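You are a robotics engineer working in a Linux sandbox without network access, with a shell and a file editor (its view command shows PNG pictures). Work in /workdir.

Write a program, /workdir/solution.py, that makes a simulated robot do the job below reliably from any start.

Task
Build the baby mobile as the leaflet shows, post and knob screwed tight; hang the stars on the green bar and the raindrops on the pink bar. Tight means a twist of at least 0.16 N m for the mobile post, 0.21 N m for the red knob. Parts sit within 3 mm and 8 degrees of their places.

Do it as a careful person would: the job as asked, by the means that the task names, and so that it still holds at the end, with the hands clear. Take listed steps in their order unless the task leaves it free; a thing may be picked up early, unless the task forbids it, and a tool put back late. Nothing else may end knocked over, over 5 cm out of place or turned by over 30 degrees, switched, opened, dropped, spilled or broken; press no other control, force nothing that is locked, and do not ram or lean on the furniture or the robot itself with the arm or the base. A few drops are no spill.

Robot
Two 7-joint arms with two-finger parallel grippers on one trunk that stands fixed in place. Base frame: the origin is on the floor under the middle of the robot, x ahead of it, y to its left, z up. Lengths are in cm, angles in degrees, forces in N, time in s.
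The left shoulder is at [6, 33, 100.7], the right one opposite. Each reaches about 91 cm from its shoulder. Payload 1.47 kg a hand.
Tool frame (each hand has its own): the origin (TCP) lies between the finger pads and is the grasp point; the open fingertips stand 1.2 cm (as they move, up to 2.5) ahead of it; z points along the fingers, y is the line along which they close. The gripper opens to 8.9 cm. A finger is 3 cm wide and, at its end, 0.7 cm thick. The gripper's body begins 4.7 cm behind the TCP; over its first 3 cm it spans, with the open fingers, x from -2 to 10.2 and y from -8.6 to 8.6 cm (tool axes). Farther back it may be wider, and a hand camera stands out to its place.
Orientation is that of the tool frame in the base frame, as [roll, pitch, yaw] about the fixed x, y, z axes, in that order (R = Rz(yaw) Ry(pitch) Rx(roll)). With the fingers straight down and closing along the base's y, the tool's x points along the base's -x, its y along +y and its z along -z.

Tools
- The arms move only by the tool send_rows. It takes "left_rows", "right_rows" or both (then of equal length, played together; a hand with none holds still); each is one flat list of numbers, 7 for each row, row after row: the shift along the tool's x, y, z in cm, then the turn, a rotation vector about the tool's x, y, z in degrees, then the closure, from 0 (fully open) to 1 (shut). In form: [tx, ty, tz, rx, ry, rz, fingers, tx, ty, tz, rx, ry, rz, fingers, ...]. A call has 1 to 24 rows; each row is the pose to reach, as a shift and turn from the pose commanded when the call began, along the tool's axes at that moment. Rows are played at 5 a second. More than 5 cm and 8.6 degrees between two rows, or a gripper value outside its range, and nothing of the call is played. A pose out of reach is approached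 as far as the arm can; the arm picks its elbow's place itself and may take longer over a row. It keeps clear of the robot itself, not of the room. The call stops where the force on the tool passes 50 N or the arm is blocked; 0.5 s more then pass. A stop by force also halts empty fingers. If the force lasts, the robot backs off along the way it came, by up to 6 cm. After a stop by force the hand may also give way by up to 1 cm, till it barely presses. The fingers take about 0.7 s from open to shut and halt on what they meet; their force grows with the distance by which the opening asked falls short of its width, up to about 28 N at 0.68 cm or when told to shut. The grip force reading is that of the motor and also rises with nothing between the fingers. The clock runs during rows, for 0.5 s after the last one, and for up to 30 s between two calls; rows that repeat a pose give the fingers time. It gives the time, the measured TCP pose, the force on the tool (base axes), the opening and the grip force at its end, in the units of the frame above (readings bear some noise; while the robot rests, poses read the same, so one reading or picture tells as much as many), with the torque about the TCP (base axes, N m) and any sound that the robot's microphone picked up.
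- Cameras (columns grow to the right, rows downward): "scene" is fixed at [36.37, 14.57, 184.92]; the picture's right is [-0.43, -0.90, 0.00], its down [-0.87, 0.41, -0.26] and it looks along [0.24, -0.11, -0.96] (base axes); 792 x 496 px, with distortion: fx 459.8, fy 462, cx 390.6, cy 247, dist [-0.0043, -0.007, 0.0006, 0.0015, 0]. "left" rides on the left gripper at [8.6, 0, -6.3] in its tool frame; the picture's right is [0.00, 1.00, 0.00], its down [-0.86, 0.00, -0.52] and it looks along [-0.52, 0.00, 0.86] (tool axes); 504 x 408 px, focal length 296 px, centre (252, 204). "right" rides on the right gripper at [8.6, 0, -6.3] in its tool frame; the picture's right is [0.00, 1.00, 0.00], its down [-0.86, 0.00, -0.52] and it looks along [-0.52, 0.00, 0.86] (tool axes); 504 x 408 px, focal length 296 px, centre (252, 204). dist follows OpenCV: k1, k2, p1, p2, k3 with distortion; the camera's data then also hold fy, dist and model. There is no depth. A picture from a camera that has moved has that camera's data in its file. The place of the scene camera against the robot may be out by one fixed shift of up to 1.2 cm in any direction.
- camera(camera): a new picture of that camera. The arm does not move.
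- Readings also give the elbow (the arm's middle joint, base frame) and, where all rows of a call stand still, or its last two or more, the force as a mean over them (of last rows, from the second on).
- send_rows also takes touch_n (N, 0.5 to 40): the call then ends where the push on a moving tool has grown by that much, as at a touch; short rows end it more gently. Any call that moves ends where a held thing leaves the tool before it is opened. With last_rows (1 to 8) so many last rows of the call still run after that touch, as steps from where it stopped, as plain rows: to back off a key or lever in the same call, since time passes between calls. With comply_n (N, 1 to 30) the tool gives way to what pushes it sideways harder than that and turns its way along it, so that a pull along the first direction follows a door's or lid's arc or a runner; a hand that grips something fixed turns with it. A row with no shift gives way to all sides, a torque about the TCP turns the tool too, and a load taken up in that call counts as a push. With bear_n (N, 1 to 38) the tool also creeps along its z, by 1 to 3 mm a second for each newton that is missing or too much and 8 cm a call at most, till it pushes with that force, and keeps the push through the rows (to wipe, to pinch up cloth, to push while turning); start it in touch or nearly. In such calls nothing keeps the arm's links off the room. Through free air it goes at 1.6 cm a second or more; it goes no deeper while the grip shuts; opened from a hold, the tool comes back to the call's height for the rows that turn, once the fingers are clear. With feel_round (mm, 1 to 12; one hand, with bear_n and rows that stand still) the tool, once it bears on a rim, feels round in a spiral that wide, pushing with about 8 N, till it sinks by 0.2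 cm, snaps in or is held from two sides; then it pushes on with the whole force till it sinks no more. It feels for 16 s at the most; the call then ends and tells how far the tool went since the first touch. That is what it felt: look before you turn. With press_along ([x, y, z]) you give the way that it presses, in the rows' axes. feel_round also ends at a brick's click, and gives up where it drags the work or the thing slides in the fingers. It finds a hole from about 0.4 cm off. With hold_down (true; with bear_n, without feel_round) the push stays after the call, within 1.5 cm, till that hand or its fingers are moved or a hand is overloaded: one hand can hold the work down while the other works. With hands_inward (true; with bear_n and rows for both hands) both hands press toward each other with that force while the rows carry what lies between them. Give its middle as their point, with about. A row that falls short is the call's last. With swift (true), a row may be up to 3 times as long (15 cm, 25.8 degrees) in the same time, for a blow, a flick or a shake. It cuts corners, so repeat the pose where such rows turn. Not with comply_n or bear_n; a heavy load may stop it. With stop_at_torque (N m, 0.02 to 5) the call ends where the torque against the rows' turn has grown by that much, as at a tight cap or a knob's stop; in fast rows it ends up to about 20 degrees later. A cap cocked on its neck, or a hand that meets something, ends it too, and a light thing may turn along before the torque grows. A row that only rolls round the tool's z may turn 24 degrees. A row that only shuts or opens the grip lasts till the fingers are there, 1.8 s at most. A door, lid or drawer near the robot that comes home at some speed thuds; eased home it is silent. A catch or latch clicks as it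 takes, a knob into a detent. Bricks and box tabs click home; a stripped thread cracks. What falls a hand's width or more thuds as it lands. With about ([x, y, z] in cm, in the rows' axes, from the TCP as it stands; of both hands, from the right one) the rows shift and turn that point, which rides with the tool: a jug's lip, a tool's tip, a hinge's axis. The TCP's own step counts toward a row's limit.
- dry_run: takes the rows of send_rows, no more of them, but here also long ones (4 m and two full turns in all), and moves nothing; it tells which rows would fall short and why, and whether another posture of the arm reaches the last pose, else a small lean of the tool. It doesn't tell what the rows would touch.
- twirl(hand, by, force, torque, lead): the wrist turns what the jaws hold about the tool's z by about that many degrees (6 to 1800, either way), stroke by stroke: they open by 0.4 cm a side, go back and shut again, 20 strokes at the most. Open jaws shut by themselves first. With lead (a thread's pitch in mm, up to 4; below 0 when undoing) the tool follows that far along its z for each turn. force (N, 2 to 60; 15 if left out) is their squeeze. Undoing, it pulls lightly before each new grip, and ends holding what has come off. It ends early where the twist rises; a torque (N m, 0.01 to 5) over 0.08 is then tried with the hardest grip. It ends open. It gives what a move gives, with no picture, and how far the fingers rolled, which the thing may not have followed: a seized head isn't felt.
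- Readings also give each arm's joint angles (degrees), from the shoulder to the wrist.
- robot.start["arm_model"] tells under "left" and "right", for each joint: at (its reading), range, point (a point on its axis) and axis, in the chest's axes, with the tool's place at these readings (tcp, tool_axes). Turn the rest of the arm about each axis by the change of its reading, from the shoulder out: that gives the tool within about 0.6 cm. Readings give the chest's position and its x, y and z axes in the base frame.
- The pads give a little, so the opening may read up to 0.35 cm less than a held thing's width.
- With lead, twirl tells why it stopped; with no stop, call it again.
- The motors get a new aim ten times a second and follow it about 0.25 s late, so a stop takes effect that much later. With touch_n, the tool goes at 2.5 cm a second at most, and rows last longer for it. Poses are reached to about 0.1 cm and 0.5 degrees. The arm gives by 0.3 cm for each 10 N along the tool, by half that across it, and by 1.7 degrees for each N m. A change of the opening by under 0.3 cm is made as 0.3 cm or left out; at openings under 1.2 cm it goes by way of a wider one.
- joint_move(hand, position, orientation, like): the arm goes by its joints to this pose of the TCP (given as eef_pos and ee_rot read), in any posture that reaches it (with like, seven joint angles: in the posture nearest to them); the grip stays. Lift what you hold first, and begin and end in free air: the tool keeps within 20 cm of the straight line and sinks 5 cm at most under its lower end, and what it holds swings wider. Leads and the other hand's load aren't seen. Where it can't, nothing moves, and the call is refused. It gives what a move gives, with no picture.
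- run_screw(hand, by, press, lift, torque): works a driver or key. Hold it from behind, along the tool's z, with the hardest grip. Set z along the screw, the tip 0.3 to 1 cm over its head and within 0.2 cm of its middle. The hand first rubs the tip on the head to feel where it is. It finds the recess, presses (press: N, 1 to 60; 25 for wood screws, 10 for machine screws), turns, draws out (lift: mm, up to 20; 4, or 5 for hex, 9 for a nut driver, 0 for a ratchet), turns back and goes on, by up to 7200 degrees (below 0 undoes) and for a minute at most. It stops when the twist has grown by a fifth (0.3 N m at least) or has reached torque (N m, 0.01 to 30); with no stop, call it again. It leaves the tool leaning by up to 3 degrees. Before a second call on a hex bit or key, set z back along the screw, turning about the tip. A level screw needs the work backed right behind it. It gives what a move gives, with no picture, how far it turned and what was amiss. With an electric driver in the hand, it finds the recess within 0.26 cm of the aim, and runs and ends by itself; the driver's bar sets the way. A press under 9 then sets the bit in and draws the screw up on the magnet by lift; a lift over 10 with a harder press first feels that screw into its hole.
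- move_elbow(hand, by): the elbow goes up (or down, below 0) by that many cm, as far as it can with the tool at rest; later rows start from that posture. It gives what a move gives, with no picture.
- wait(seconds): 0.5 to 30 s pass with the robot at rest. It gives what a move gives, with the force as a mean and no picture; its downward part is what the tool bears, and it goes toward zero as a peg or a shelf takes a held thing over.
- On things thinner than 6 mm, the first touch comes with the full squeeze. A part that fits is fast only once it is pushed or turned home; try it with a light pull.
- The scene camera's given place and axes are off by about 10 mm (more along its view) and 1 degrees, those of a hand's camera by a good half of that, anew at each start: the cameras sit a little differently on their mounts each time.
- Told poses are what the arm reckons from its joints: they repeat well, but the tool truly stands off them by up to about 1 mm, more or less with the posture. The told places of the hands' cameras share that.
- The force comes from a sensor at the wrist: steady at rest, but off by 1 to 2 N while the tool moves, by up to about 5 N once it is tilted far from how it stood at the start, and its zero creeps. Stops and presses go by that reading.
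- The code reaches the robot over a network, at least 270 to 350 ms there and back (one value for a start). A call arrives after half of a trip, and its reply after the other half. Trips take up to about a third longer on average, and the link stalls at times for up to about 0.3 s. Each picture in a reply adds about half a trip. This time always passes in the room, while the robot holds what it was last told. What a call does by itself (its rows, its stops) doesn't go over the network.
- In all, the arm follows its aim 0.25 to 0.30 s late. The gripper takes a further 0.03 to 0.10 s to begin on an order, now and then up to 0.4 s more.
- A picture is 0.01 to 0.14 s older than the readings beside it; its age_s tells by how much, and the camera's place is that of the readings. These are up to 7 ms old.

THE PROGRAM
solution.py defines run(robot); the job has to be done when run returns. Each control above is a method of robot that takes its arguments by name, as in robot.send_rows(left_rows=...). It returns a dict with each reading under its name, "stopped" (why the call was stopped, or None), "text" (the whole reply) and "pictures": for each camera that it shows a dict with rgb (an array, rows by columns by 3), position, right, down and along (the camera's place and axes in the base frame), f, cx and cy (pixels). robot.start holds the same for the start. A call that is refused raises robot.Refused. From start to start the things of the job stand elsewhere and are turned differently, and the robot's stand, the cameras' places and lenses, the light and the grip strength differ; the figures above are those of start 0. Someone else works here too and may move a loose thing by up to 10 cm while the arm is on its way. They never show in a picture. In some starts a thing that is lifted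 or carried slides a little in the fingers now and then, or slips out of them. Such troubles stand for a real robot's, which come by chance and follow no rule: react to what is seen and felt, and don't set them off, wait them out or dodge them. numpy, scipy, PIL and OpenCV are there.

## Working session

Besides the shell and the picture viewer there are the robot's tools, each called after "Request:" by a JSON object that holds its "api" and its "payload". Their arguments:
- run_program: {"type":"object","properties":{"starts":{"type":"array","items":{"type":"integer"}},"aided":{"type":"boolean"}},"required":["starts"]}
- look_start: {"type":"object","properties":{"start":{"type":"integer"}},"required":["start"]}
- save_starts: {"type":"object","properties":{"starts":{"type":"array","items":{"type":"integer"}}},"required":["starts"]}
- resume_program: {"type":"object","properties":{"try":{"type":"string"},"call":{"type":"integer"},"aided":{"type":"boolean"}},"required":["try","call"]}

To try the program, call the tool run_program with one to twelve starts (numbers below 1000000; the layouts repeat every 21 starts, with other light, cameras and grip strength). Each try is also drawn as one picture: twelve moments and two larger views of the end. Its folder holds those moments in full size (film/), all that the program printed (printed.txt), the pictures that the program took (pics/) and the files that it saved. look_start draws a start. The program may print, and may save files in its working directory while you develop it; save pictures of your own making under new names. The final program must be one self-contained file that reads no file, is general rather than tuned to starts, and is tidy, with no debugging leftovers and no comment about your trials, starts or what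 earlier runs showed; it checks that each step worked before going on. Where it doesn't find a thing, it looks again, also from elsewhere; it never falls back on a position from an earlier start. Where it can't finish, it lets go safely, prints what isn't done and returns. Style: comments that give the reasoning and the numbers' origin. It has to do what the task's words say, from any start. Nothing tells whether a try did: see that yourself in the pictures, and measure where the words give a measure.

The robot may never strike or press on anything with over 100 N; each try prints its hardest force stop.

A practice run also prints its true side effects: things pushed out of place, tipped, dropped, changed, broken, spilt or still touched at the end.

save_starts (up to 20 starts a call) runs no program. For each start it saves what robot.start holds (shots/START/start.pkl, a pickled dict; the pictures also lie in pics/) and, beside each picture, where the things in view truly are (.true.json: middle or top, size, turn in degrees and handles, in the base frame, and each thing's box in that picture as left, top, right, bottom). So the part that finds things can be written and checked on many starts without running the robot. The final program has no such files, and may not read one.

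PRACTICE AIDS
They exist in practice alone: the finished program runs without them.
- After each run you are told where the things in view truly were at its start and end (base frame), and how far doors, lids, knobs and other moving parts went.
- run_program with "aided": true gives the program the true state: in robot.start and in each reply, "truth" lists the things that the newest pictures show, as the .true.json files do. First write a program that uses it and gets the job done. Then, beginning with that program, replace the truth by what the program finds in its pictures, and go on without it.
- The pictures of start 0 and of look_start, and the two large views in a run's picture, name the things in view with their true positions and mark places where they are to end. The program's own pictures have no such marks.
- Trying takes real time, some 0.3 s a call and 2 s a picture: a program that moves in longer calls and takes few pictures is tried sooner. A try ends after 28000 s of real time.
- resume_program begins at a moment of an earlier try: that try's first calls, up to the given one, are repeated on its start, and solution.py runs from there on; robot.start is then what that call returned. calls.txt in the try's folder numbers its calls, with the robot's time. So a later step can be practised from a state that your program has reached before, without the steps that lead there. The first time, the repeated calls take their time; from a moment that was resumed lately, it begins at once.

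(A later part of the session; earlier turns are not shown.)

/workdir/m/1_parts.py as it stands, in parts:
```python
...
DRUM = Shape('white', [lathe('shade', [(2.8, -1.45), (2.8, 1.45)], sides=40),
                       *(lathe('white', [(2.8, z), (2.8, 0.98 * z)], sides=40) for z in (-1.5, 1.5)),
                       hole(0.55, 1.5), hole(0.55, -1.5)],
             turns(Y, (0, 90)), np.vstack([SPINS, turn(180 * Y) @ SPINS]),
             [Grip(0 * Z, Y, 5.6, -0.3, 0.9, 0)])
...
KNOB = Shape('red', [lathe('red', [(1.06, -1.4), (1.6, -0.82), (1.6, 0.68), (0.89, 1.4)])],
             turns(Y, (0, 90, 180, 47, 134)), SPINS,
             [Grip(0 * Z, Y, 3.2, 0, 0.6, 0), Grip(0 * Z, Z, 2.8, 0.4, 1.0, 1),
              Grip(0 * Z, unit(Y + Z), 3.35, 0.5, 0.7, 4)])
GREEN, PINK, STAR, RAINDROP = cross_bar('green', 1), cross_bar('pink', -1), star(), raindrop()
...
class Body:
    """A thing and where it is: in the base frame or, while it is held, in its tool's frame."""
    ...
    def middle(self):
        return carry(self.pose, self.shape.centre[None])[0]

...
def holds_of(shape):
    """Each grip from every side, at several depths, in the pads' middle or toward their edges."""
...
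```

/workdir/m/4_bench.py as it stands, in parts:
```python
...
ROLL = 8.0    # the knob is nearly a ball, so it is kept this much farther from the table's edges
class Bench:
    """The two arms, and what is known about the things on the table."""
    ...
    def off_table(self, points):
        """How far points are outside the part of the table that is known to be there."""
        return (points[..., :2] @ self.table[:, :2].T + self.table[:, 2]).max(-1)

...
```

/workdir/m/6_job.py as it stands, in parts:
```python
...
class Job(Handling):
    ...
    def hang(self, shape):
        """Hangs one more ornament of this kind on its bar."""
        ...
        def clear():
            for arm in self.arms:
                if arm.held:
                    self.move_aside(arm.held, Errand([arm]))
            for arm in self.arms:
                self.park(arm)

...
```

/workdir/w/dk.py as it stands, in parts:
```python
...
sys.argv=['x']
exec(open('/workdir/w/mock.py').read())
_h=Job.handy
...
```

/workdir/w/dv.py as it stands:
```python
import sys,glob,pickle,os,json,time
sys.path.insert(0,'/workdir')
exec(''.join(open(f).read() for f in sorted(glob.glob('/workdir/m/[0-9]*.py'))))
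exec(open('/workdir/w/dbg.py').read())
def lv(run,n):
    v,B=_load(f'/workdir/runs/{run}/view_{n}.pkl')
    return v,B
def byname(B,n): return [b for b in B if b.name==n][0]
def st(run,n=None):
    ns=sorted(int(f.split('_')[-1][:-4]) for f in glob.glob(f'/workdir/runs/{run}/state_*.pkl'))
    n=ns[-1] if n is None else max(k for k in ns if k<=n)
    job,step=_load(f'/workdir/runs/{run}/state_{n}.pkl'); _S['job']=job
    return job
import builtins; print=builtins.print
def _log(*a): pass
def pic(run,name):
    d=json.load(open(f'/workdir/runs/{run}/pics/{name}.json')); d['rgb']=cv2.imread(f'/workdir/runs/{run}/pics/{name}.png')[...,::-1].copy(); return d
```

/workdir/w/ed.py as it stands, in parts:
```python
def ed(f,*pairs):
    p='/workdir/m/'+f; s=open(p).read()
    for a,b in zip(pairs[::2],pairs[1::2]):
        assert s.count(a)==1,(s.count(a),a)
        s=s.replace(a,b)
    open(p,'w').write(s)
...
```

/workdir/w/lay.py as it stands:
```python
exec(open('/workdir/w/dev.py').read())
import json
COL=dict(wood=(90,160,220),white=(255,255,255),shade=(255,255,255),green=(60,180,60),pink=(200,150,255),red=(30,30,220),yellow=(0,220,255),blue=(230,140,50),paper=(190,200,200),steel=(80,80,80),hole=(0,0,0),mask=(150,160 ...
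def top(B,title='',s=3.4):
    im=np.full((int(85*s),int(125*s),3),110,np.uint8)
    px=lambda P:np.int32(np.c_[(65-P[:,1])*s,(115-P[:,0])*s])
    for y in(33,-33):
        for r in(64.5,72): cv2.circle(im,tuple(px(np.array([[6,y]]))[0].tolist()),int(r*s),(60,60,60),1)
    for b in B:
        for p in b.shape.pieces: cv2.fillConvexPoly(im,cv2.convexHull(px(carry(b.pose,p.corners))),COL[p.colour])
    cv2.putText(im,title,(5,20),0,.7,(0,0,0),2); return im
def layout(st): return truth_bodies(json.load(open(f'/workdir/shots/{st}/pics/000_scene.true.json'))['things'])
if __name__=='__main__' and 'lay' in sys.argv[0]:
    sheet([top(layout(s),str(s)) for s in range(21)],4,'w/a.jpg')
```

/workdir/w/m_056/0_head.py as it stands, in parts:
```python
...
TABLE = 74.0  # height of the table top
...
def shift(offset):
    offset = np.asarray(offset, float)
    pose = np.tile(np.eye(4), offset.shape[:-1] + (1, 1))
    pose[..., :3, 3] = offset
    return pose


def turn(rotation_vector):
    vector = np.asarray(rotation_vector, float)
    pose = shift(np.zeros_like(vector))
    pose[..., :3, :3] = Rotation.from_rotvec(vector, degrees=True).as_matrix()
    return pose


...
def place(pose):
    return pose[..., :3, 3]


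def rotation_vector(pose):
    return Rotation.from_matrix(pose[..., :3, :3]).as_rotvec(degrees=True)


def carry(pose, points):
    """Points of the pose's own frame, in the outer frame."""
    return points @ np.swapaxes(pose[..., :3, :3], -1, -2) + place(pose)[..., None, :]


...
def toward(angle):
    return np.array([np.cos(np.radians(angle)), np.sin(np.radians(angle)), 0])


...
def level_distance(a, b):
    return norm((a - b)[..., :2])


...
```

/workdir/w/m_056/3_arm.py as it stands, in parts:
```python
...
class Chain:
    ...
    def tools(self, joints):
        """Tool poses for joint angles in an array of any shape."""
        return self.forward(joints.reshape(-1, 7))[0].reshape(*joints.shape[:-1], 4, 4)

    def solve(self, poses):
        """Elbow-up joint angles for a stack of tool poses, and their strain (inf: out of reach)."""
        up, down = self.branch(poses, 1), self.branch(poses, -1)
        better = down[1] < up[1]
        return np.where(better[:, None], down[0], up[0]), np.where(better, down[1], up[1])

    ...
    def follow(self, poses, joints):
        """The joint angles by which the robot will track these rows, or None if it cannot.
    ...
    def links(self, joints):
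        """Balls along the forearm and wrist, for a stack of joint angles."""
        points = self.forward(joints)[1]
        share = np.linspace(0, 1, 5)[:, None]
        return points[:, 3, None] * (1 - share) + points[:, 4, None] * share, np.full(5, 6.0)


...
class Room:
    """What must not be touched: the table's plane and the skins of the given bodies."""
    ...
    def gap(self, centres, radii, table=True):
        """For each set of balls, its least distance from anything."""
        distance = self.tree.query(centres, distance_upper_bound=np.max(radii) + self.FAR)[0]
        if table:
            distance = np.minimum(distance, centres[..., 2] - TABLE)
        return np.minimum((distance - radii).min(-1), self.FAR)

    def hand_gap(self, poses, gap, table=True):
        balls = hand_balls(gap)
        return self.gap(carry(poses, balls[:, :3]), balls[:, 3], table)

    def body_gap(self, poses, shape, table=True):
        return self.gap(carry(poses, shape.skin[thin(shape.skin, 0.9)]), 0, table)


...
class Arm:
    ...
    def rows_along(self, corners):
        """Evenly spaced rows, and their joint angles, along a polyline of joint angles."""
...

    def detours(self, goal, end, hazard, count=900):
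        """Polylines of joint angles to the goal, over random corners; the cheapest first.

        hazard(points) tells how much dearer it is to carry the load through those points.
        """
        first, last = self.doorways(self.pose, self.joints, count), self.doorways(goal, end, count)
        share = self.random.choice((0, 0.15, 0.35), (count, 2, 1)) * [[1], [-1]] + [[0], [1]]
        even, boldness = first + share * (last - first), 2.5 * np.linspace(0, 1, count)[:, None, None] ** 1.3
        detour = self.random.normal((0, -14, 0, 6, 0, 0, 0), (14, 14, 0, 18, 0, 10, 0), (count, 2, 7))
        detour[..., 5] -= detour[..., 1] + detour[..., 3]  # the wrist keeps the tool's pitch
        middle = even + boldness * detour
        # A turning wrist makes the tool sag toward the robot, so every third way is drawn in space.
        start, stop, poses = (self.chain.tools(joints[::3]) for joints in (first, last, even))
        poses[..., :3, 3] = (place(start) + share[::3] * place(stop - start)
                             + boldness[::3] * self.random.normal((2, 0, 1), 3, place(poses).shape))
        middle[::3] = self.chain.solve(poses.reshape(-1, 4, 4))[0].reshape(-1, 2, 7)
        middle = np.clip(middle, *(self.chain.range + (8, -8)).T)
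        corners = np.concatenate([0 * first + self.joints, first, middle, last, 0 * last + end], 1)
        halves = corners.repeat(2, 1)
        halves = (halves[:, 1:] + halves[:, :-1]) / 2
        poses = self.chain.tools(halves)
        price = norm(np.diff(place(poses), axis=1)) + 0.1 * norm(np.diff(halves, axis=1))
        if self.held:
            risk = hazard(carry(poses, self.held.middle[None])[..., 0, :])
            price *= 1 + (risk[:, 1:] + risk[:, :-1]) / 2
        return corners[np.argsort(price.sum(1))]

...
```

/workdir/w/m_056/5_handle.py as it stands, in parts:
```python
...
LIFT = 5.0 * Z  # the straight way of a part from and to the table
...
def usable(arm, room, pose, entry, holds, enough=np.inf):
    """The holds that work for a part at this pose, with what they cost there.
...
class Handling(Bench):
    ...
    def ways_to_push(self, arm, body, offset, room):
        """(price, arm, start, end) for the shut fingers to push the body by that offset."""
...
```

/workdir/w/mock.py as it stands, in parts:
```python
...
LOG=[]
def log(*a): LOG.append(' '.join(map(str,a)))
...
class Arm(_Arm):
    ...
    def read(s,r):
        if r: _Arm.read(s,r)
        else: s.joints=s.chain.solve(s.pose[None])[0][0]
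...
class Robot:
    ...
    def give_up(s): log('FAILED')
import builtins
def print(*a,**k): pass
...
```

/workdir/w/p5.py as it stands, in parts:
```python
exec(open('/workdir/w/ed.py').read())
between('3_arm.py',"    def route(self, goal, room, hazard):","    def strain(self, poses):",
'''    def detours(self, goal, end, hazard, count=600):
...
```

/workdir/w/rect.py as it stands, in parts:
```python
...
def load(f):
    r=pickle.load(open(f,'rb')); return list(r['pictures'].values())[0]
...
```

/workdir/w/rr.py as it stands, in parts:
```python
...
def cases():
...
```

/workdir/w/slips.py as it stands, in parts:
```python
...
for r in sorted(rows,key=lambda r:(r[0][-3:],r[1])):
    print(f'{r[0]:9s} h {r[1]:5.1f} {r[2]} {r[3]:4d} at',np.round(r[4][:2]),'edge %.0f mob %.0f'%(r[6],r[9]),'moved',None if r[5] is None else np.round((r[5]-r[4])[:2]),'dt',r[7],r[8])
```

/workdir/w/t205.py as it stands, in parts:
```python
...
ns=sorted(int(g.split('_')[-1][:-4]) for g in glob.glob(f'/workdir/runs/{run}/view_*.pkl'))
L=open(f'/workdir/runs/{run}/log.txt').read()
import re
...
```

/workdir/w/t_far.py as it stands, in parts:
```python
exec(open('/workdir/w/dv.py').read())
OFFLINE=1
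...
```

```bash
cd /workdir && cat > w/reach.py <<'E'
exec(open('/workdir/w/dv.py').read())
job=st('058_start236',833)
arm=job.arms[1]; room=Room([])
for shape,name in ((STAR,'star'),(RAINDROP,'drop'),(KNOB,'knob'),(DRUM,'drum'),(GREEN,'bar')):
    out=[]
    for r in (78,82,85,88,91,94):
        ok=0
        for yaw in range(0,360,45):
            pose=shift(arm.chain.shoulder*(X+Y)+r*X+TABLE*Z)@turn(yaw*Z)@shape.rests[0]
            ok+=usable(arm,room,pose,LIFT,holds_of(shape),1).count>0
        b=Body(name,shape,pose)
        out.append((r,ok,len(list(job.ways_to_push(arm,b,-2.5*X,room))),len(list(job.ways_to_push(arm,b,2.5*toward(110),room)))))
    print(name,out)
E
python w/reach.py
cat > w/expo.py <<'E'
import sys,os
src=open('/workdir/w/mock.py').read()
exec(open('/workdir/w/dv.py').read())
import types,traceback
_pr=print
from scipy.stats import norm as N
RealJob,RealArm=Job,Arm
exec(src[src.index('LOG=[]'):src.index('import builtins')])
if os.environ.get('VAR'): exec(open(os.environ['VAR']).read())
PATH=[]
_send=Arm.send
def send(s,poses,**o):
    if s.held and s.held.shape in (STAR,RAINDROP) and 'touch_n' not in o:
        PATH.extend(carry(np.array(poses),s.held.middle[None])[:,0])
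    return _send(s,poses,**o)
Arm.send=send
def risk(job,P):
    P=np.array(P); h=P[:,2]-TABLE; sg=2+0.33*h
    reach=np.min([level_distance(P,a.chain.shoulder) for a in job.arms],0)
    return N.cdf(job.off_table(P)/sg),N.cdf((reach-86)/sg),h,job.off_table(P),reach
tot=[]
for run in sys.argv[1:]:
    L=[l for l in open(f'/workdir/runs/{run}/log.txt') if '=== STEP 9 hang' in l]
    if not L: continue
    job=st(run,int(L[0][1:].split()[0]))
    r=Robot(); r.rows=0; r.drops=0; r.job=job; job.robot=r; job.__class__=Job
    for a in job.arms: a.__class__=Arm; a.robot=r
    for b in job.bodies: b.sure=True
    _pr(run,'mobile',np.round(job.mobile.middle[:2]),'edge %.0f'%job.off_table(job.mobile.middle))
    for shape in (STAR,STAR,RAINDROP,RAINDROP):
        PATH.clear(); LOG.clear(); t=time.process_time()
        for k in range(4):
            try: job.hang(shape); break
            except Trouble as e: log('TROUBLE',e)
        if not PATH: _pr('  none',LOG); continue
        e,f,h,d,re=risk(job,PATH); tot.append((e.mean(),f.mean(),e[-1],len(PATH)))
        _pr('  n %3d edge%% %.1f far%% %.1f peg%% %.1f | hmax %.0f dmin %.0f dpeg %.0f reach %.0f..%.0f cpu %.0f'%(len(PATH),100*e.mean(),100*f.mean(),100*e[-1],h.max(),-d.max(),-d[-1],re[5],re.max(),time.process_time()-t),'; '.join(LOG),flush=True)
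_pr('MEAN',np.round(np.mean(tot,0)*(100,100,100,1),2))
E
(python w/expo.py 058_start236 058_start237 058_start238 058_start242 > w/e1.txt 2>&1 &  python w/expo.py 058_start243 058_start245 058_start246 058_start247 058_start248 > w/e2.txt 2>&1; wait); cat w/e1.txt w/e2.txt
```

```text
star [(78, 8, 3, 17), (82, 7, 0, 4), (85, 4, 0, 4), (88, 3, 0, 0), (91, 0, 0, 0), (94, 0, 0, 0)]
drop [(78, 8, 4, 15), (82, 8, 0, 4), (85, 6, 0, 2), (88, 6, 0, 0), (91, 0, 0, 0), (94, 0, 0, 0)]
knob [(78, 8, 1, 19), (82, 8, 0, 4), (85, 8, 0, 3), (88, 8, 0, 0), (91, 0, 0, 0), (94, 0, 0, 0)]
drum [(78, 8, 1, 18), (82, 8, 0, 4), (85, 8, 0, 4), (88, 8, 0, 0), (91, 0, 0, 0), (94, 0, 0, 0)]
bar [(78, 6, 8, 32), (82, 6, 1, 10), (85, 6, 0, 4), (88, 6, 0, 1), (91, 2, 0, 0), (94, 2, 0, 0)]
<string>:2541: UserWarning: Gimbal lock detected. Setting third angle to zero since it is not possible to uniquely determine all angles.
058_start236 mobile [60.  3.] edge -12
  n  33 edge% 1.9 far% 0.1 peg% 6.0 | hmax 22 dmin 11 dpeg 13 reach 66..68 cpu 12 turn 90 
  n  31 edge% 2.7 far% 0.1 peg% 6.0 | hmax 21 dmin 9 dpeg 13 reach 55..64 cpu 10 turn 90 ; turn 90 
  n  30 edge% 2.2 far% 0.1 peg% 5.6 | hmax 21 dmin 10 dpeg 13 reach 55..64 cpu 16 turn 90 
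  n  29 edge% 2.5 far% 0.1 peg% 5.6 | hmax 21 dmin 10 dpeg 13 reach 56..64 cpu 10 turn 90 ; turn 90 
058_start237 mobile [62.  9.] edge -14
  n  29 edge% 1.3 far% 0.4 peg% 2.1 | hmax 21 dmin 8 dpeg 18 reach 54..68 cpu 6 turn 60 
  n  32 edge% 0.6 far% 0.7 peg% 2.1 | hmax 22 dmin 16 dpeg 18 reach 69..71 cpu 4 turn 90 ; turn 90 
  n  30 edge% 0.6 far% 0.3 peg% 1.8 | hmax 20 dmin 14 dpeg 18 reach 57..68 cpu 7 turn 90 
  n  30 edge% 0.6 far% 0.5 peg% 1.8 | hmax 22 dmin 17 dpeg 18 reach 70..70 cpu 4 turn 90 ; turn 90 
058_start238 mobile [63. 11.] edge -15
  n  32 edge% 0.7 far% 0.9 peg% 1.4 | hmax 22 dmin 9 dpeg 19 reach 53..71 cpu 13 
  n  38 edge% 3.0 far% 0.2 peg% 6.1 | hmax 22 dmin 9 dpeg 13 reach 67..67 cpu 11 turn 105 ; turn 105 
  n  32 edge% 2.2 far% 0.4 peg% 5.7 | hmax 22 dmin 10 dpeg 13 reach 70..70 cpu 14 turn 90 
  n  30 edge% 0.8 far% 0.6 peg% 1.2 | hmax 20 dmin 6 dpeg 19 reach 52..70 cpu 6 turn 150 
058_start242 mobile [58. -0.] edge -9
  n  32 edge% 1.5 far% 0.0 peg% 5.4 | hmax 21 dmin 10 dpeg 14 reach 55..61 cpu 9 turn 30 
  n  33 edge% 1.5 far% 0.0 peg% 5.4 | hmax 21 dmin 13 dpeg 14 reach 65..68 cpu 5 turn 90 ; turn 90 
  n  31 edge% 1.4 far% 0.0 peg% 5.0 | hmax 22 dmin 13 dpeg 14 reach 67..68 cpu 16 turn 90 
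  n  32 edge% 1.5 far% 0.0 peg% 5.0 | hmax 22 dmin 11 dpeg 14 reach 54..61 cpu 11 turn 90 ; turn 90 
MEAN [ 1.57  0.28  4.15 31.5 ]
058_start243 mobile [64. 15.] edge -11
  n  29 edge% 2.4 far% 1.3 peg% 4.9 | hmax 21 dmin 9 dpeg 14 reach 60..71 cpu 8 turn 90 
  n  47 edge% 4.8 far% 1.1 peg% 4.9 | hmax 28 dmin 8 dpeg 14 reach 70..71 cpu 15 turn 90 ; turn 90 
  n  30 edge% 1.6 far% 1.1 peg% 4.5 | hmax 20 dmin 9 dpeg 14 reach 58..71 cpu 13 turn 90 
  n  31 edge% 1.8 far% 1.4 peg% 4.5 | hmax 22 dmin 13 dpeg 14 reach 70..71 cpu 7 turn 90 ; turn 90 
<string>:2541: UserWarning: Gimbal lock detected. Setting third angle to zero since it is not possible to uniquely determine all angles.
058_start245 mobile [56. -2.] edge -8
  n  30 edge% 2.2 far% 0.0 peg% 7.9 | hmax 22 dmin 10 dpeg 12 reach 53..62 cpu 8 turn 30 
  n  31 edge% 2.0 far% 0.0 peg% 7.9 | hmax 21 dmin 11 dpeg 12 reach 63..66 cpu 4 turn 90 ; turn 90 
  n  29 edge% 2.0 far% 0.0 peg% 7.4 | hmax 21 dmin 11 dpeg 12 reach 54..62 cpu 11 turn 90 
  n  35 edge% 1.7 far% 0.0 peg% 7.4 | hmax 23 dmin 11 dpeg 12 reach 70..73 cpu 5 turn 90 ; turn 90 
058_start246 mobile [62.  5.] edge -13
  n  39 edge% 1.5 far% 0.2 peg% 4.0 | hmax 21 dmin 8 dpeg 15 reach 54..66 cpu 13 turn 30 
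  n  42 edge% 1.3 far% 0.7 peg% 4.0 | hmax 21 dmin 12 dpeg 15 reach 75..75 cpu 8 turn 90 ; turn 90 
  n  30 edge% 2.0 far% 0.2 peg% 3.6 | hmax 20 dmin 7 dpeg 15 reach 54..66 cpu 14 turn 90 
  n  30 edge% 1.2 far% 0.2 peg% 3.6 | hmax 22 dmin 13 dpeg 15 reach 68..68 cpu 8 turn 90 ; turn 90 
058_start247 mobile [60.  3.] edge -11
  n  32 edge% 3.2 far% 0.1 peg% 6.9 | hmax 22 dmin 7 dpeg 13 reach 55..63 cpu 10 turn 30 
  n  53 edge% 4.4 far% 0.2 peg% 6.9 | hmax 23 dmin 10 dpeg 13 reach 71..73 cpu 18 turn 90 ; turn 90 
  n  33 edge% 2.7 far% 0.1 peg% 6.5 | hmax 20 dmin 9 dpeg 13 reach 53..63 cpu 16 turn 90 
  n  26 edge% 2.5 far% 0.0 peg% 6.5 | hmax 20 dmin 10 dpeg 13 reach 58..63 cpu 11 turn 90 ; turn 90 
058_start248 mobile [62.  5.] edge -13
  n  43 edge% 4.7 far% 0.5 peg% 2.4 | hmax 32 dmin 13 dpeg 17 reach 71..72 cpu 17 turn 30 
  n  33 edge% 1.6 far% 0.3 peg% 2.4 | hmax 23 dmin 9 dpeg 17 reach 56..68 cpu 10 turn 90 ; turn 90 
  n  33 edge% 0.5 far% 0.4 peg% 2.2 | hmax 21 dmin 14 dpeg 17 reach 58..68 cpu 11 turn 90 
  n  41 edge% 6.2 far% 0.1 peg% 9.0 | hmax 22 dmin 7 dpeg 11 reach 68..68 cpu 19 turn 105 ; turn 105 
MEAN [ 2.51  0.39  5.37 34.85]
```

```bash
cd /workdir && for f in runs/0[3-6]*/printed.txt; do n=$(grep -c "nowhere to be seen" $f); if [ $n -gt 0 ]; then echo "$f $n $(grep -c 'Not done' $f) $(grep 'nowhere' $f | sort | uniq -c | tr -s ' ' | tr '\n' ' ' | cut -c1-150)"; fi; done; cat w/ed.py
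cat > w/varA.py <<'E'
def hazard(self, points):
    height = points[..., 2] - TABLE
    stray = np.minimum(4 + 0.7 * height, float(os.environ.get('CAP',20))) + ROLL * bool(self.knob.holder)
    far = np.min([level_distance(points, arm.chain.shoulder) for arm in self.arms], 0) - 88
    return np.maximum(np.maximum(self.off_table(points), far) + stray, 0) + 0.1 * height
Bench.hazard=hazard
E
export VAR=w/varA.py; (python w/expo.py 058_start236 058_start237 058_start238 058_start242 > w/e1.txt 2>&1 &  python w/expo.py 058_start243 058_start245 058_start246 058_start247 058_start248 > w/e2.txt 2>&1; wait); cat w/e1.txt w/e2.txt | grep -v Gimbal
```

```text
runs/060_start254/printed.txt 14 1  14 Trying again: the star is nowhere to be seen. 
runs/060_start259/printed.txt 14 1  14 Trying again: the star is nowhere to be seen. 
def ed(f,*pairs):
    p='/workdir/m/'+f; s=open(p).read()
    for a,b in zip(pairs[::2],pairs[1::2]):
        assert s.count(a)==1,(s.count(a),a)
        s=s.replace(a,b)
    open(p,'w').write(s)
def between(f,a,b,new):
    p='/workdir/m/'+f; s=open(p).read()
    assert s.count(a)==1,(s.count(a),a)
    i=s.index(a); j=s.index(b,i) if b else len(s)
    open(p,'w').write(s[:i]+new+s[j:])
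058_start236 mobile [60.  3.] edge -12
  n  34 edge% 2.0 far% 0.1 peg% 6.0 | hmax 21 dmin 11 dpeg 13 reach 65..68 cpu 11 turn 90 
  n  31 edge% 2.7 far% 0.1 peg% 6.0 | hmax 21 dmin 9 dpeg 13 reach 55..64 cpu 9 turn 90 ; turn 90 
  n  30 edge% 2.2 far% 0.0 peg% 5.6 | hmax 20 dmin 10 dpeg 13 reach 55..64 cpu 13 turn 90 
  n  29 edge% 2.2 far% 0.1 peg% 5.6 | hmax 21 dmin 10 dpeg 13 reach 54..64 cpu 10 turn 90 ; turn 90 
058_start237 mobile [62.  9.] edge -14
  n  29 edge% 1.3 far% 0.4 peg% 2.1 | hmax 21 dmin 8 dpeg 18 reach 54..68 cpu 6 turn 60 
  n  32 edge% 0.6 far% 0.7 peg% 2.1 | hmax 22 dmin 16 dpeg 18 reach 69..71 cpu 6 turn 90 ; turn 90 
  n  30 edge% 0.6 far% 0.3 peg% 1.8 | hmax 20 dmin 14 dpeg 18 reach 57..68 cpu 10 turn 90 
  n  30 edge% 0.6 far% 0.5 peg% 1.8 | hmax 22 dmin 17 dpeg 18 reach 70..70 cpu 5 turn 90 ; turn 90 
058_start238 mobile [63. 11.] edge -15
  n  32 edge% 0.7 far% 0.9 peg% 1.4 | hmax 22 dmin 9 dpeg 19 reach 53..71 cpu 13 
  n  32 edge% 0.5 far% 0.9 peg% 1.4 | hmax 23 dmin 18 dpeg 19 reach 67..70 cpu 8 turn 90 ; turn 90 
  n  30 edge% 0.9 far% 0.6 peg% 1.2 | hmax 20 dmin 6 dpeg 19 reach 51..70 cpu 10 turn 90 
  n  32 edge% 2.5 far% 0.1 peg% 5.7 | hmax 22 dmin 10 dpeg 13 reach 67..67 cpu 10 turn 105 ; turn 105 
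058_start242 mobile [58. -0.] edge -9
  n  32 edge% 1.5 far% 0.0 peg% 5.4 | hmax 21 dmin 10 dpeg 14 reach 55..61 cpu 8 turn 30 
  n  33 edge% 1.5 far% 0.0 peg% 5.4 | hmax 21 dmin 13 dpeg 14 reach 65..68 cpu 4 turn 90 ; turn 90 
  n  31 edge% 1.4 far% 0.1 peg% 5.0 | hmax 22 dmin 13 dpeg 14 reach 69..69 cpu 16 turn 90 
  n  32 edge% 1.3 far% 0.0 peg% 5.0 | hmax 22 dmin 11 dpeg 14 reach 54..62 cpu 11 turn 90 ; turn 90 
MEAN [ 1.41  0.3   3.85 31.19]
058_start243 mobile [64. 15.] edge -11
  n  29 edge% 1.8 far% 1.1 peg% 4.9 | hmax 21 dmin 10 dpeg 14 reach 61..71 cpu 7 turn 90 
  n  45 edge% 6.7 far% 1.1 peg% 4.9 | hmax 23 dmin 4 dpeg 14 reach 65..71 cpu 14 turn 90 ; turn 90 
  n  30 edge% 1.5 far% 1.0 peg% 4.5 | hmax 20 dmin 8 dpeg 14 reach 57..72 cpu 11 turn 90 
  n  31 edge% 1.5 far% 1.3 peg% 4.5 | hmax 22 dmin 13 dpeg 14 reach 71..72 cpu 7 turn 90 ; turn 90 
058_start245 mobile [56. -2.] edge -8
  n  30 edge% 2.1 far% 0.0 peg% 7.9 | hmax 21 dmin 10 dpeg 12 reach 53..62 cpu 8 turn 30 
  n  31 edge% 1.9 far% 0.0 peg% 7.9 | hmax 21 dmin 11 dpeg 12 reach 63..66 cpu 4 turn 90 ; turn 90 
  n  30 edge% 1.9 far% 0.0 peg% 7.4 | hmax 20 dmin 11 dpeg 12 reach 54..62 cpu 15 turn 90 
  n  35 edge% 1.7 far% 0.0 peg% 7.4 | hmax 23 dmin 11 dpeg 12 reach 70..73 cpu 5 turn 90 ; turn 90 
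058_start246 mobile [62.  5.] edge -13
  n  39 edge% 1.5 far% 0.2 peg% 4.0 | hmax 21 dmin 8 dpeg 15 reach 54..66 cpu 12 turn 30 
  n  42 edge% 1.3 far% 0.7 peg% 4.0 | hmax 21 dmin 12 dpeg 15 reach 75..75 cpu 8 turn 90 ; turn 90 
  n  30 edge% 2.0 far% 0.2 peg% 3.6 | hmax 20 dmin 7 dpeg 15 reach 54..66 cpu 14 turn 90 
  n  30 edge% 1.2 far% 0.2 peg% 3.6 | hmax 22 dmin 13 dpeg 15 reach 68..68 cpu 8 turn 90 ; turn 90 
058_start247 mobile [60.  3.] edge -11
  n  33 edge% 3.2 far% 0.1 peg% 6.9 | hmax 21 dmin 7 dpeg 13 reach 55..63 cpu 9 turn 30 
  n  53 edge% 4.4 far% 0.2 peg% 6.9 | hmax 23 dmin 10 dpeg 13 reach 71..73 cpu 19 turn 90 ; turn 90 
  n  34 edge% 2.6 far% 0.0 peg% 6.5 | hmax 20 dmin 8 dpeg 13 reach 54..63 cpu 16 turn 90 
  n  25 edge% 2.5 far% 0.0 peg% 6.5 | hmax 20 dmin 10 dpeg 13 reach 57..63 cpu 14 turn 90 ; turn 90 
058_start248 mobile [62.  5.] edge -13
  n  43 edge% 4.7 far% 0.5 peg% 2.4 | hmax 32 dmin 13 dpeg 17 reach 71..72 cpu 18 turn 30 
  n  33 edge% 1.6 far% 0.3 peg% 2.4 | hmax 23 dmin 9 dpeg 17 reach 56..68 cpu 10 turn 90 ; turn 90 
  n  33 edge% 0.5 far% 0.4 peg% 2.2 | hmax 21 dmin 14 dpeg 17 reach 58..68 cpu 12 turn 90 
  n  36 edge% 6.7 far% 0.3 peg% 9.0 | hmax 23 dmin 7 dpeg 11 reach 68..68 cpu 18 turn 105 ; turn 105 
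MEAN [ 2.57  0.38  5.37 34.6 ]
```

```bash
cd /workdir && cat >> w/varA.py <<'E'
if os.environ.get('SHOW'):
    _route=Arm.route
    def route(s,goal,room,hz):
        r=_route(s,goal,room,hz)
        if s.held and r is not None and len(r)>8:
            P=carry(r,s.held.middle[None])[:,0]
            _pr('    ',s.side,'from',np.round(s.joints),'to',np.round(s.chain.solve(goal[None])[0][0]),len(r),'hold',np.round(rotation_vector(s.held.pose)),'\n      ',' '.join('%d,%d,%d'%tuple(p-TABLE*Z) for p in P[::3]))
        return r
    Arm.route=route
E
export VAR=w/varA.py SHOW=1; (python w/expo.py 058_start247 058_start236 > w/e1.txt 2>&1 &  python w/expo.py 058_start243 058_start248 > w/e2.txt 2>&1; wait); cat w/e1.txt w/e2.txt | grep -v Gimbal
```

```text
058_start247 mobile [60.  3.] edge -11
     right from [ -2.  28.  24. 109. -15.  47.  32.] to [  -6.   50.    0.   76.   81.  102. -127.] 21 hold [-180.   -0.   -0.] 
       57,-16,6 60,-17,8 61,-15,10 61,-13,12 62,-12,14 64,-12,17 65,-12,19
  n  33 edge% 3.2 far% 0.1 peg% 6.9 | hmax 21 dmin 7 dpeg 13 reach 55..63 cpu 10 turn 30 
     right from [ -1.  60.  21.  55. -33.  59.  58.] to [  -7.   58.    0.   74.   91.  112. -129.] 42 hold [-178.   -0.  -23.] 
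       77,-25,6 75,-33,10 71,-40,14 66,-46,19 63,-48,22 63,-44,21 64,-39,21 64,-35,21 64,-32,22 63,-28,23 63,-25,21 64,-22,20 65,-21,19 66,-17,19
  n  53 edge% 4.4 far% 0.2 peg% 6.9 | hmax 23 dmin 10 dpeg 13 reach 71..73 cpu 17 turn 90 ; turn 90 
     right from [  5.  28.  -0. 105.  -0.  47.  28.] to [  -6.   50.    0.   76.   81.  102. -127.] 23 hold [-180.   -0.   -0.] 
       60,-27,5 57,-26,5 57,-23,5 57,-20,6 58,-17,8 60,-15,10 62,-13,13 65,-13,17
  n  34 edge% 2.6 far% 0.0 peg% 6.5 | hmax 20 dmin 8 dpeg 13 reach 54..63 cpu 17 turn 90 
     right from [-16.  36.  17.  93. -12.  52. -55.] to [  -7.   50.    0.   76.   81.  102. -127.] 14 hold [-180.   -0.   -0.] 
       63,-35,5 61,-29,7 61,-23,8 64,-19,11 65,-14,17
  n  25 edge% 2.5 far% 0.0 peg% 6.5 | hmax 20 dmin 10 dpeg 13 reach 57..63 cpu 12 turn 90 ; turn 90 
058_start236 mobile [60.  3.] edge -12
     right from [ -4.  59.  20.  54. -18.  69.  33.] to [  -6.   50.    0.   77.   82.  101. -127.] 22 hold [-180.   -0.   -0.] 
       71,-25,6 69,-24,8 67,-21,11 66,-19,12 65,-17,13 65,-15,16 66,-14,18 66,-12,20
  n  34 edge% 2.0 far% 0.1 peg% 6.0 | hmax 21 dmin 11 dpeg 13 reach 65..68 cpu 10 turn 90 
     right from [ -2.  24.  23. 119. -11.  25.  -9.] to [  -7.   58.    0.   74.   92.  111. -129.] 19 hold [-178.   -0.  -23.] 
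       57,-15,5 58,-14,7 59,-12,9 61,-12,12 64,-13,15 66,-14,19 66,-12,20
  n  31 edge% 2.7 far% 0.1 peg% 6.0 | hmax 21 dmin 9 dpeg 13 reach 55..64 cpu 7 turn 90 ; turn 90 
     right from [-17.  35.  18.  96. -13.  50.   6.] to [  -6.   50.    0.   77.   82.  101. -127.] 19 hold [-180.   -0.   -0.] 
       61,-33,5 59,-29,5 58,-24,6 59,-20,7 61,-17,10 63,-15,14 66,-12,20
  n  30 edge% 2.2 far% 0.0 peg% 5.6 | hmax 20 dmin 10 dpeg 13 reach 55..64 cpu 12 turn 90 
     right from [-11.  29.  22. 106. -15.  47.  -8.] to [  -6.   50.    0.   77.   82.  101. -127.] 18 hold [-180.   -0.   -0.] 
       59,-26,4 58,-23,4 58,-19,5 60,-16,8 62,-14,12 65,-13,16
  n  29 edge% 2.2 far% 0.1 peg% 5.6 | hmax 21 dmin 10 dpeg 13 reach 54..64 cpu 10 turn 90 ; turn 90 
MEAN [ 2.74  0.08  6.26 33.62]
058_start243 mobile [64. 15.] edge -11
     right from [  3.  56.  24.  59. -20.  84.   4.] to [   6.   63.    0.   44.   74.   94. -125.] 19 hold [-175.  -23.   23.] 
       64,-19,5 65,-19,5 65,-15,6 66,-10,9 67,-6,12 68,-3,16 69,0,20
  n  29 edge% 1.8 far% 1.1 peg% 4.9 | hmax 21 dmin 10 dpeg 14 reach 61..71 cpu 7 turn 90 
     right from [ -4.  58.  19.  59. -32.  58.  59.] to [  5.  70.   0.  50.  98. 102. -88.] 35 hold [-169.   45.  -22.] 
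       73,-27,6 66,-29,7 61,-32,15 58,-31,19 59,-27,16 61,-23,14 64,-19,14 67,-16,13 70,-14,14 73,-13,15 72,-10,17 70,-2,20
  n  45 edge% 6.7 far% 1.1 peg% 4.9 | hmax 23 dmin 4 dpeg 14 reach 65..71 cpu 13 turn 90 ; turn 90 
     right from [-11.  39.  23.  87. -15.  71.   6.] to [   6.   67.    0.   45.   73.   92. -129.] 20 hold [-175.  -23.   23.] 
       62,-25,5 61,-18,4 63,-13,5 65,-9,7 67,-5,9 69,-2,12 69,0,18
  n  30 edge% 1.5 far% 1.0 peg% 4.5 | hmax 20 dmin 8 dpeg 14 reach 57..72 cpu 11 turn 90 
     right from [ 15.  58.  -0.  57. -11.  53.  41.] to [  5.  70.   0.  50.  98. 102. -88.] 21 hold [-169.   45.  -22.] 
       75,-16,6 72,-13,7 70,-10,6 68,-6,8 68,-4,10 69,-2,14 69,0,18
  n  31 edge% 1.5 far% 1.3 peg% 4.5 | hmax 22 dmin 13 dpeg 14 reach 71..72 cpu 6 turn 90 ; turn 90 
058_start248 mobile [62.  5.] edge -13
     right from [ -4.  58.  21.  59. -33.  57.  57.] to [ -4.  76.   0.  42.  93. 116. -99.] 33 hold [-175.   23.  -23.] 
       77,-26,8 74,-26,15 67,-30,16 64,-28,16 63,-27,18 62,-26,20 62,-25,23 62,-25,27 62,-25,30 64,-21,29 66,-14,24
  n  43 edge% 4.7 far% 0.5 peg% 2.4 | hmax 32 dmin 13 dpeg 17 reach 71..72 cpu 17 turn 30 
     right from [ 25.  29.  -1. 107. -17.  35.  58.] to [ -3.  77.   0.  40.  94. 112. -83.] 23 hold [-169.   45.  -22.] 
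       59,-13,6 58,-17,10 61,-17,13 65,-18,13 66,-18,13 66,-15,14 67,-11,16 68,-9,19
  n  33 edge% 1.6 far% 0.3 peg% 2.4 | hmax 23 dmin 9 dpeg 17 reach 56..68 cpu 8 turn 90 ; turn 90 
     right from [-12.  39.  21.  88.  -6.  68.  34.] to [  -2.   72.    0.   35.   70.  104. -128.] 23 hold [-175.  -23.   23.] 
       63,-25,5 64,-22,5 66,-19,6 67,-16,8 69,-13,10 69,-11,13 69,-9,16 69,-9,20
  n  33 edge% 0.5 far% 0.4 peg% 2.2 | hmax 21 dmin 14 dpeg 17 reach 58..68 cpu 11 turn 90 
     right from [  6.  62.  23.  49. -21.  72.  21.] to [  -5.   31.    0.  106.   92.   88. -138.] 25 hold [-180.   -0.   -0.] 
       71,-14,8 71,-15,16 70,-17,23 65,-18,20 60,-19,18 58,-19,18 58,-18,18 59,-13,19 62,-11,20
  n  36 edge% 6.7 far% 0.3 peg% 9.0 | hmax 23 dmin 7 dpeg 11 reach 68..68 cpu 16 turn 105 ; turn 105 
MEAN [ 3.13  0.74  4.35 35.  ]
```

```bash
cd /workdir && cat > w/why.py <<'E'
exec(open('/workdir/w/varA.py').read())
import collections
CASES=[]
_r0=Arm.route
def route(s,goal,room,hz):
    if s.held and s.held.shape in (STAR,RAINDROP) and level_distance(place(goal),place(s.pose))>4 and s.pose[2,3]<TABLE+12:
        import pickle,builtins
        job=s.robot.job
        d=dict(side=s.side,pose=s.pose,joints=s.joints,gap=s.gap,held=s.held.pose,star=s.held.shape is STAR,goal=goal,room=room,table=job.table,chain=s.chain.__dict__)
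        pickle.dump(dict(d,room=room.tree),open(f'/workdir/w/cases/{run}_{len(CASES)}.pkl','wb')); CASES.append(1)
    return _r0(s,goal,room,hz)
Arm.route=route
E
mkdir -p w/cases; export VAR=w/why.py; (python w/expo.py 058_start236 058_start237 058_start238 058_start242 > w/e1.txt 2>&1 &  python w/expo.py 058_start243 058_start245 058_start246 058_start247 058_start248 > w/e2.txt 2>&1; wait); grep MEAN w/e1.txt w/e2.txt; ls w/cases | wc -l
```

```text
w/e1.txt:MEAN [ 1.41  0.3   3.85 31.19]
w/e2.txt:MEAN [ 2.57  0.38  5.37 34.6 ]
35
```

```bash
cd /workdir && cat > w/cases.py <<'E'
import sys,os
exec(open('/workdir/w/dv.py').read())
from scipy.stats import norm as N
if os.environ.get('VAR'): exec(open(os.environ['VAR']).read())
job=st('058_start236',833)
def case(f,seed=0):
    d=pickle.load(open(f,'rb')); arm=job.arms[d['side']=='right']
    arm.chain.__dict__.update(d['chain']); arm.pose,arm.joints,arm.gap=d['pose'],d['joints'],d['gap']
    arm.held=Body('o',STAR if d['star'] else RAINDROP,d['held'],arm); job.table=d['table']; arm.random=np.random.default_rng(seed)
    room=Room([]); room.tree=d['room']
    return arm,d['goal'],room
def risk(P):
    h=P[:,2]-TABLE; sg=2+0.33*h
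    reach=np.min([level_distance(P,a.chain.shoulder) for a in job.arms],0)
    return N.cdf(job.off_table(P)/sg)+N.cdf((reach-86)/sg)
if __name__=='__main__' and 'cases' in sys.argv[0]:
    tot=[]
    for f in sorted(glob.glob('/workdir/w/cases/*.pkl')):
        out=[]
        for seed in range(int(sys.argv[1])):
            arm,goal,room=case(f,seed); t=time.process_time()
            r=arm.route(goal,room,job.hazard)
            if r is None: out.append('NONE'); continue
            P=carry(r,arm.held.middle[None])[:,0]; k=risk(P); tot.append((100*k.mean(),100*k.sum(),len(r),time.process_time()-t))
            out.append('%2d %.1f%% %.1fs'%(len(r),100*k.mean(),tot[-1][-1]))
        if len(sys.argv)>2 or max(x[2] for x in tot[-3:])>27 or 'NONE' in out: print(f.split('/')[-1],' | '.join(out),flush=True)
    print('MEAN',np.round(np.mean(tot,0),2))
E
VAR= python w/cases.py 3 2>&1 | grep -v Gimbal
cat > w/t1.py <<'E'
exec(open('/workdir/w/cases.py').read())
for name in sys.argv[1:]:
    arm,goal,room=case(f'/workdir/w/cases/{name}.pkl')
    end=arm.chain.solve(goal[None])[0][0]
    poses,joints=arm.rows_along(np.array([arm.joints,end])); links,radii=arm.chain.links(joints)
    print(name,'direct: hand',np.round(room.hand_gap(poses,arm.gap,False),1),'\n table',np.round(Room([]).hand_gap(poses,arm.gap),1),'\n part',np.round(room.body_gap(poses@arm.held.pose,arm.held.shape),1),'\n links',np.round(room.gap(links,radii),1),'\n follow',arm.chain.follow(poses,arm.joints) is not None)
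    print(' '.join('%d,%d,%d'%tuple(p-TABLE*Z) for p in carry(poses,arm.held.middle[None])[::2,0]))
E
ls w/cases | tr '\n' ' '
```

```text
058_start243_1.pkl 36 4.1% 8.0s | 30 9.3% 10.5s | 30 8.0% 8.1s
058_start246_9.pkl 28 1.5% 4.4s | 28 2.4% 4.9s | 28 2.3% 4.4s
058_start247_12.pkl 37 7.0% 10.7s | 33 7.4% 13.2s | 39 8.7% 13.3s
058_start248_15.pkl 35 6.2% 8.3s | 33 2.7% 8.1s | 39 2.8% 7.5s
058_start248_16.pkl 30 3.8% 3.4s | 27 4.5% 3.2s | 32 3.8% 4.0s
058_start248_18.pkl 28 4.7% 9.4s | 30 5.2% 9.8s | 28 3.3% 7.2s
MEAN [ 1.67 44.35 22.7   1.87]
058_start236_0.pkl 058_start236_1.pkl 058_start236_2.pkl 058_start236_3.pkl 058_start237_4.pkl 058_start237_5.pkl 058_start237_6.pkl 058_start237_7.pkl 058_start238_10.pkl 058_start238_11.pkl 058_start238_8.pkl 058_start238_9.pkl 058_start242_12.pkl 058_start242_13.pkl 058_start242_14.pkl 058_start242_15.pkl 058_start243_0.pkl 058_start243_1.pkl 058_start243_2.pkl 058_start243_3.pkl 058_start245_4.pkl 058_start245_5.pkl 058_start245_6.pkl 058_start245_7.pkl 058_start246_10.pkl 058_start246_8.pkl 058_start246_9.pkl 058_start247_11.pkl 058_start247_12.pkl 058_start247_13.pkl 058_start247_14.pkl 058_start248_15.pkl 058_start248_16.pkl 058_start248_17.pkl 058_start248_18.pkl 
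```

```bash
cd /workdir && VAR= python w/t1.py 058_start243_1 058_start246_9 058_start247_12 058_start248_15 058_start248_16 058_start248_18 2>&1 | grep -v Gimbal | tr -s ' ' | cut -c1-220
```

```text
058_start243_1 direct: hand [ 4. 4. 3.9 1.6 0.4 -0. 0.1 -0.1 0.3 1.6 2.4 2.8 3.2 4. 4. 4. 4. 4. 4. 3.8 2.6 1.9 2.1 2.2] 
 table [4. 4. 3. 2. 1.2 0.6 0.2 0.2 0.4 0.8 1.5 2.4 3.6 4. 4. 4. 4. 4. 4. 4. 4. 4. 4. 4. ] 
 part [4. 3.5 2.3 1.4 0.5 0.2 0.1 0.1 0.6 1.1 1.5 2.1 2.9 3.5 4. 4. 4. 4. 4. 4. 3.9 2.2 1. 1.4] 
 links [4. 4. 4. 4. 4. 4. 4. 4. 4. 4. 4. 4. 4. 4. 4. 4. 4. 4. 4. 4. 4. 4. 4. 4.] 
 follow True
76,-27,5 73,-25,3 70,-22,2 68,-19,2 66,-15,2 65,-12,3 65,-9,5 65,-6,7 65,-4,9 66,-2,12 67,0,15 68,0,19
058_start246_9 direct: hand [ 4. 4. 4. 4. 4. 2.9 1.4 0.2 0.5 0. -0.1 0.2 1.2 2.3 3.6 4. 4. 4. 4. 4. 3.4 2.1 1.4 1.7 2.1] 
 table [ 4. 3.9 2.7 1.7 0.8 0.1 -0.3 -0.4 -0.2 0.2 0.7 1.4 2.3 3.4 4. 4. 4. 4. 4. 4. 4. 4. 4. 4. 4. ] 
 part [ 4. 3.4 2. 1. 0.2 -0.4 -0.6 -0.7 -0.4 0. 0.2 0.1 1.8 2.5 3.3 4. 4. 4. 4. 4. 4. 3. 1.8 1.7 2.3] 
 links [4. 4. 4. 4. 4. 4. 4. 4. 4. 4. 4. 4. 4. 4. 4. 4. 4. 4. 4. 4. 4. 4. 4. 4. 4.] 
 follow True
80,-25,5 76,-24,3 73,-22,2 69,-20,1 67,-18,1 65,-16,2 64,-13,4 63,-11,6 63,-10,8 64,-9,11 65,-8,14 66,-8,17 67,-9,20
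058_start247_12 direct: hand [4. 4. 4. 4. 4. 4. 4. 4. 4. 4. 4. 4. 4. 4. 4. 4. 4. 4. 4. 4. 4. 4. 4. 2.7 1.5 1. 1.5 2.1] 
 table [ 4. 4. 2.9 2.1 1.1 0.3 -0.3 -0.6 -0.8 -0.7 -0.4 0.2 0.9 1.9 2.7 3.7 4. 4. 4. 4. 4. 4. 4. 4. 4. 4. 4. 4. ] 
 part [ 4. 3.5 2.2 1.1 0.3 -0.4 -0.8 -0.9 -0.9 -0.7 -0.3 0.3 1. 1.9 2.8 3.5 4. 4. 4. 4. 4. 4. 4. 3.5 2.3 1.4 1.5 2.3] 
 links [4. 4. 4. 4. 4. 4. 4. 4. 4. 4. 4. 4. 4. 4. 4. 4. 4. 4. 4. 4. 4. 4. 4. 4. 4. 4. 4. 4.] 
 follow True
78,-23,5 74,-22,3 70,-22,2 66,-21,1 64,-19,1 61,-18,2 60,-16,3 59,-14,5 59,-13,6 59,-12,9 60,-11,11 61,-11,14 62,-11,16 64,-11,19
058_start248_15 direct: hand [4. 4. 4. 4. 4. 3.5 3.2 2.1 0.9 0.3 1.1 0. 0.4 1.5 2.6 3.7 4. 4. 4. 4. 4. 3.1 2.1 1.7 2. 2.5] 
 table [ 4. 3.8 2.6 1.5 0.5 -0.2 -0.7 -0.9 -0.8 -0.5 0.1 0.9 1.9 3. 4. 4. 4. 4. 4. 4. 4. 4. 4. 4. 4. 4. ] 
 part [ 4. 3.2 1.7 0.6 -0.3 -0.8 -1.1 -1.1 -0.9 -0.5 0.2 0.2 0.6 1.7 2.5 3.3 3.9 4. 4. 4. 4. 4. 2.8 1.5 0.8 1.4] 
 links [4. 4. 4. 4. 4. 4. 4. 4. 4. 4. 4. 4. 4. 4. 4. 4. 4. 4. 4. 4. 4. 4. 4. 4. 4. 4.] 
 follow True
77,-26,5 73,-25,3 70,-24,1 68,-22,1 66,-20,1 65,-17,2 64,-15,4 64,-13,5 64,-11,8 65,-10,10 65,-9,13 66,-9,16 67,-9,19
058_start248_16 direct: hand [2.9 2.6 2.4 2.8 3. 2.9 2.6 2.5 2.1 2. 2. 2.4 3. 3.6 4. 3.6 3.4 3.2 2.8 1.9 1.1 0.9 1.5] 
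 table [ 4. 3.8 2.7 1.6 0.6 0.1 -0.2 -0.1 0.3 1. 1.9 3. 4. 4. 4. 4. 4. 4. 4. 4. 4. 4. 4. ] 
 part [ 4. 3.3 1.9 0.9 0.2 -0.1 -0.1 0.1 0.7 1.2 1.8 2.5 3.2 3.9 4. 4. 4. 4. 4. 3.6 2.3 1.2 1.3] 
 links [4. 4. 4. 4. 4. 4. 4. 4. 4. 4. 4. 4. 4. 4. 4. 4. 4. 4. 4. 4. 4. 4. 4.] 
 follow True
59,-10,5 59,-13,3 59,-12,2 59,-11,2 59,-9,2 60,-8,4 62,-6,6 63,-6,8 65,-6,10 66,-6,13 68,-7,16 69,-8,19
058_start248_18 direct: hand [4. 4. 4. 4. 4. 4. 4. 4. 4. 4. 3.9 3.8 3.9 4. 4. 3.9 3.2 2.4 1.3 0. 0.6 1.8] 
 table [4. 4. 4. 3.9 3.8 3.9 4. 4. 4. 4. 4. 4. 4. 4. 4. 4. 4. 4. 4. 4. 4. 4. ] 
 part [4. 4. 4. 3.9 3.9 4. 4. 4. 4. 4. 4. 4. 4. 4. 4. 4. 4. 2.6 1.7 0.6 1. 2.4] 
 links [4. 4. 4. 4. 4. 4. 4. 4. 4. 4. 4. 4. 4. 4. 4. 4. 4. 4. 4. 4. 4. 4.] 
 follow True
70,-13,5 67,-13,5 64,-12,5 61,-11,6 58,-10,7 57,-9,8 56,-8,10 56,-8,12 58,-8,14 59,-8,16 61,-10,19
```

```bash
cd /workdir && cp -r m m_060 && python - <<'E'
exec(open('w/ed.py').read())
ed('3_arm.py','''    def detours(self, goal, end, hazard, count=900):
''','''    def curves(self, goal, end, count=400):
        """Polylines of joint angles that follow smooth curves in space, to carry a load without sag.

        The turn, and the way along each axis, come early or late by chance.
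        """
        share = np.linspace(0, 1, 6)[:, None]
        paces = share ** self.random.lognormal(0, 0.45, (count, 1, 4))
        poses = self.chain.tools(self.joints + paces[..., 3:] * (end - self.joints))
        poses[..., :3, 3] = (place(self.pose) + paces[..., :3] * place(goal - self.pose)
                             + np.sin(np.pi * share) * self.random.normal((1, 0, 1), (4, 4, 2), (count, 1, 3)))
        corners = self.chain.solve(poses.reshape(-1, 4, 4))[0].reshape(-1, 6, 7)
        corners[:, 0], corners[:, -1] = self.joints, end
        return corners

    def detours(self, goal, end, hazard, count=900):
''','''        halves = corners.repeat(2, 1)
''','''        if self.held:
            corners = np.vstack([corners, self.curves(goal, end)])
        halves = corners.repeat(2, 1)
''')
E
VAR= python w/cases.py 3 2>&1 | grep -v Gimbal > w/e1.txt & VAR=w/varA.py python w/cases.py 3 2>&1 | grep -v Gimbal > w/e2.txt; wait; cat w/e1.txt w/e2.txt
```

```text
058_start243_1.pkl 36 4.1% 20.0s | 30 9.3% 23.5s | 30 8.0% 21.1s
058_start247_12.pkl 37 7.0% 29.9s | 33 7.4% 30.2s | 39 8.7% 31.5s
058_start248_15.pkl 35 6.2% 21.5s | 33 2.7% 20.0s | 39 2.8% 20.1s
058_start248_18.pkl 28 4.7% 25.8s | 30 5.2% 25.2s | 28 3.3% 22.5s
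MEAN [ 1.37 36.69 22.26  4.03]
058_start243_1.pkl 36 4.1% 20.0s | 30 9.3% 23.0s | 30 8.0% 22.1s
058_start247_12.pkl 37 7.0% 30.0s | 33 7.4% 31.9s | 39 8.7% 32.3s
058_start248_15.pkl 35 6.2% 19.9s | 33 2.7% 19.5s | 39 2.8% 19.4s
058_start248_18.pkl 28 4.7% 27.9s | 30 5.2% 27.0s | 28 3.3% 23.8s
MEAN [ 1.34 36.03 22.27  4.  ]
```

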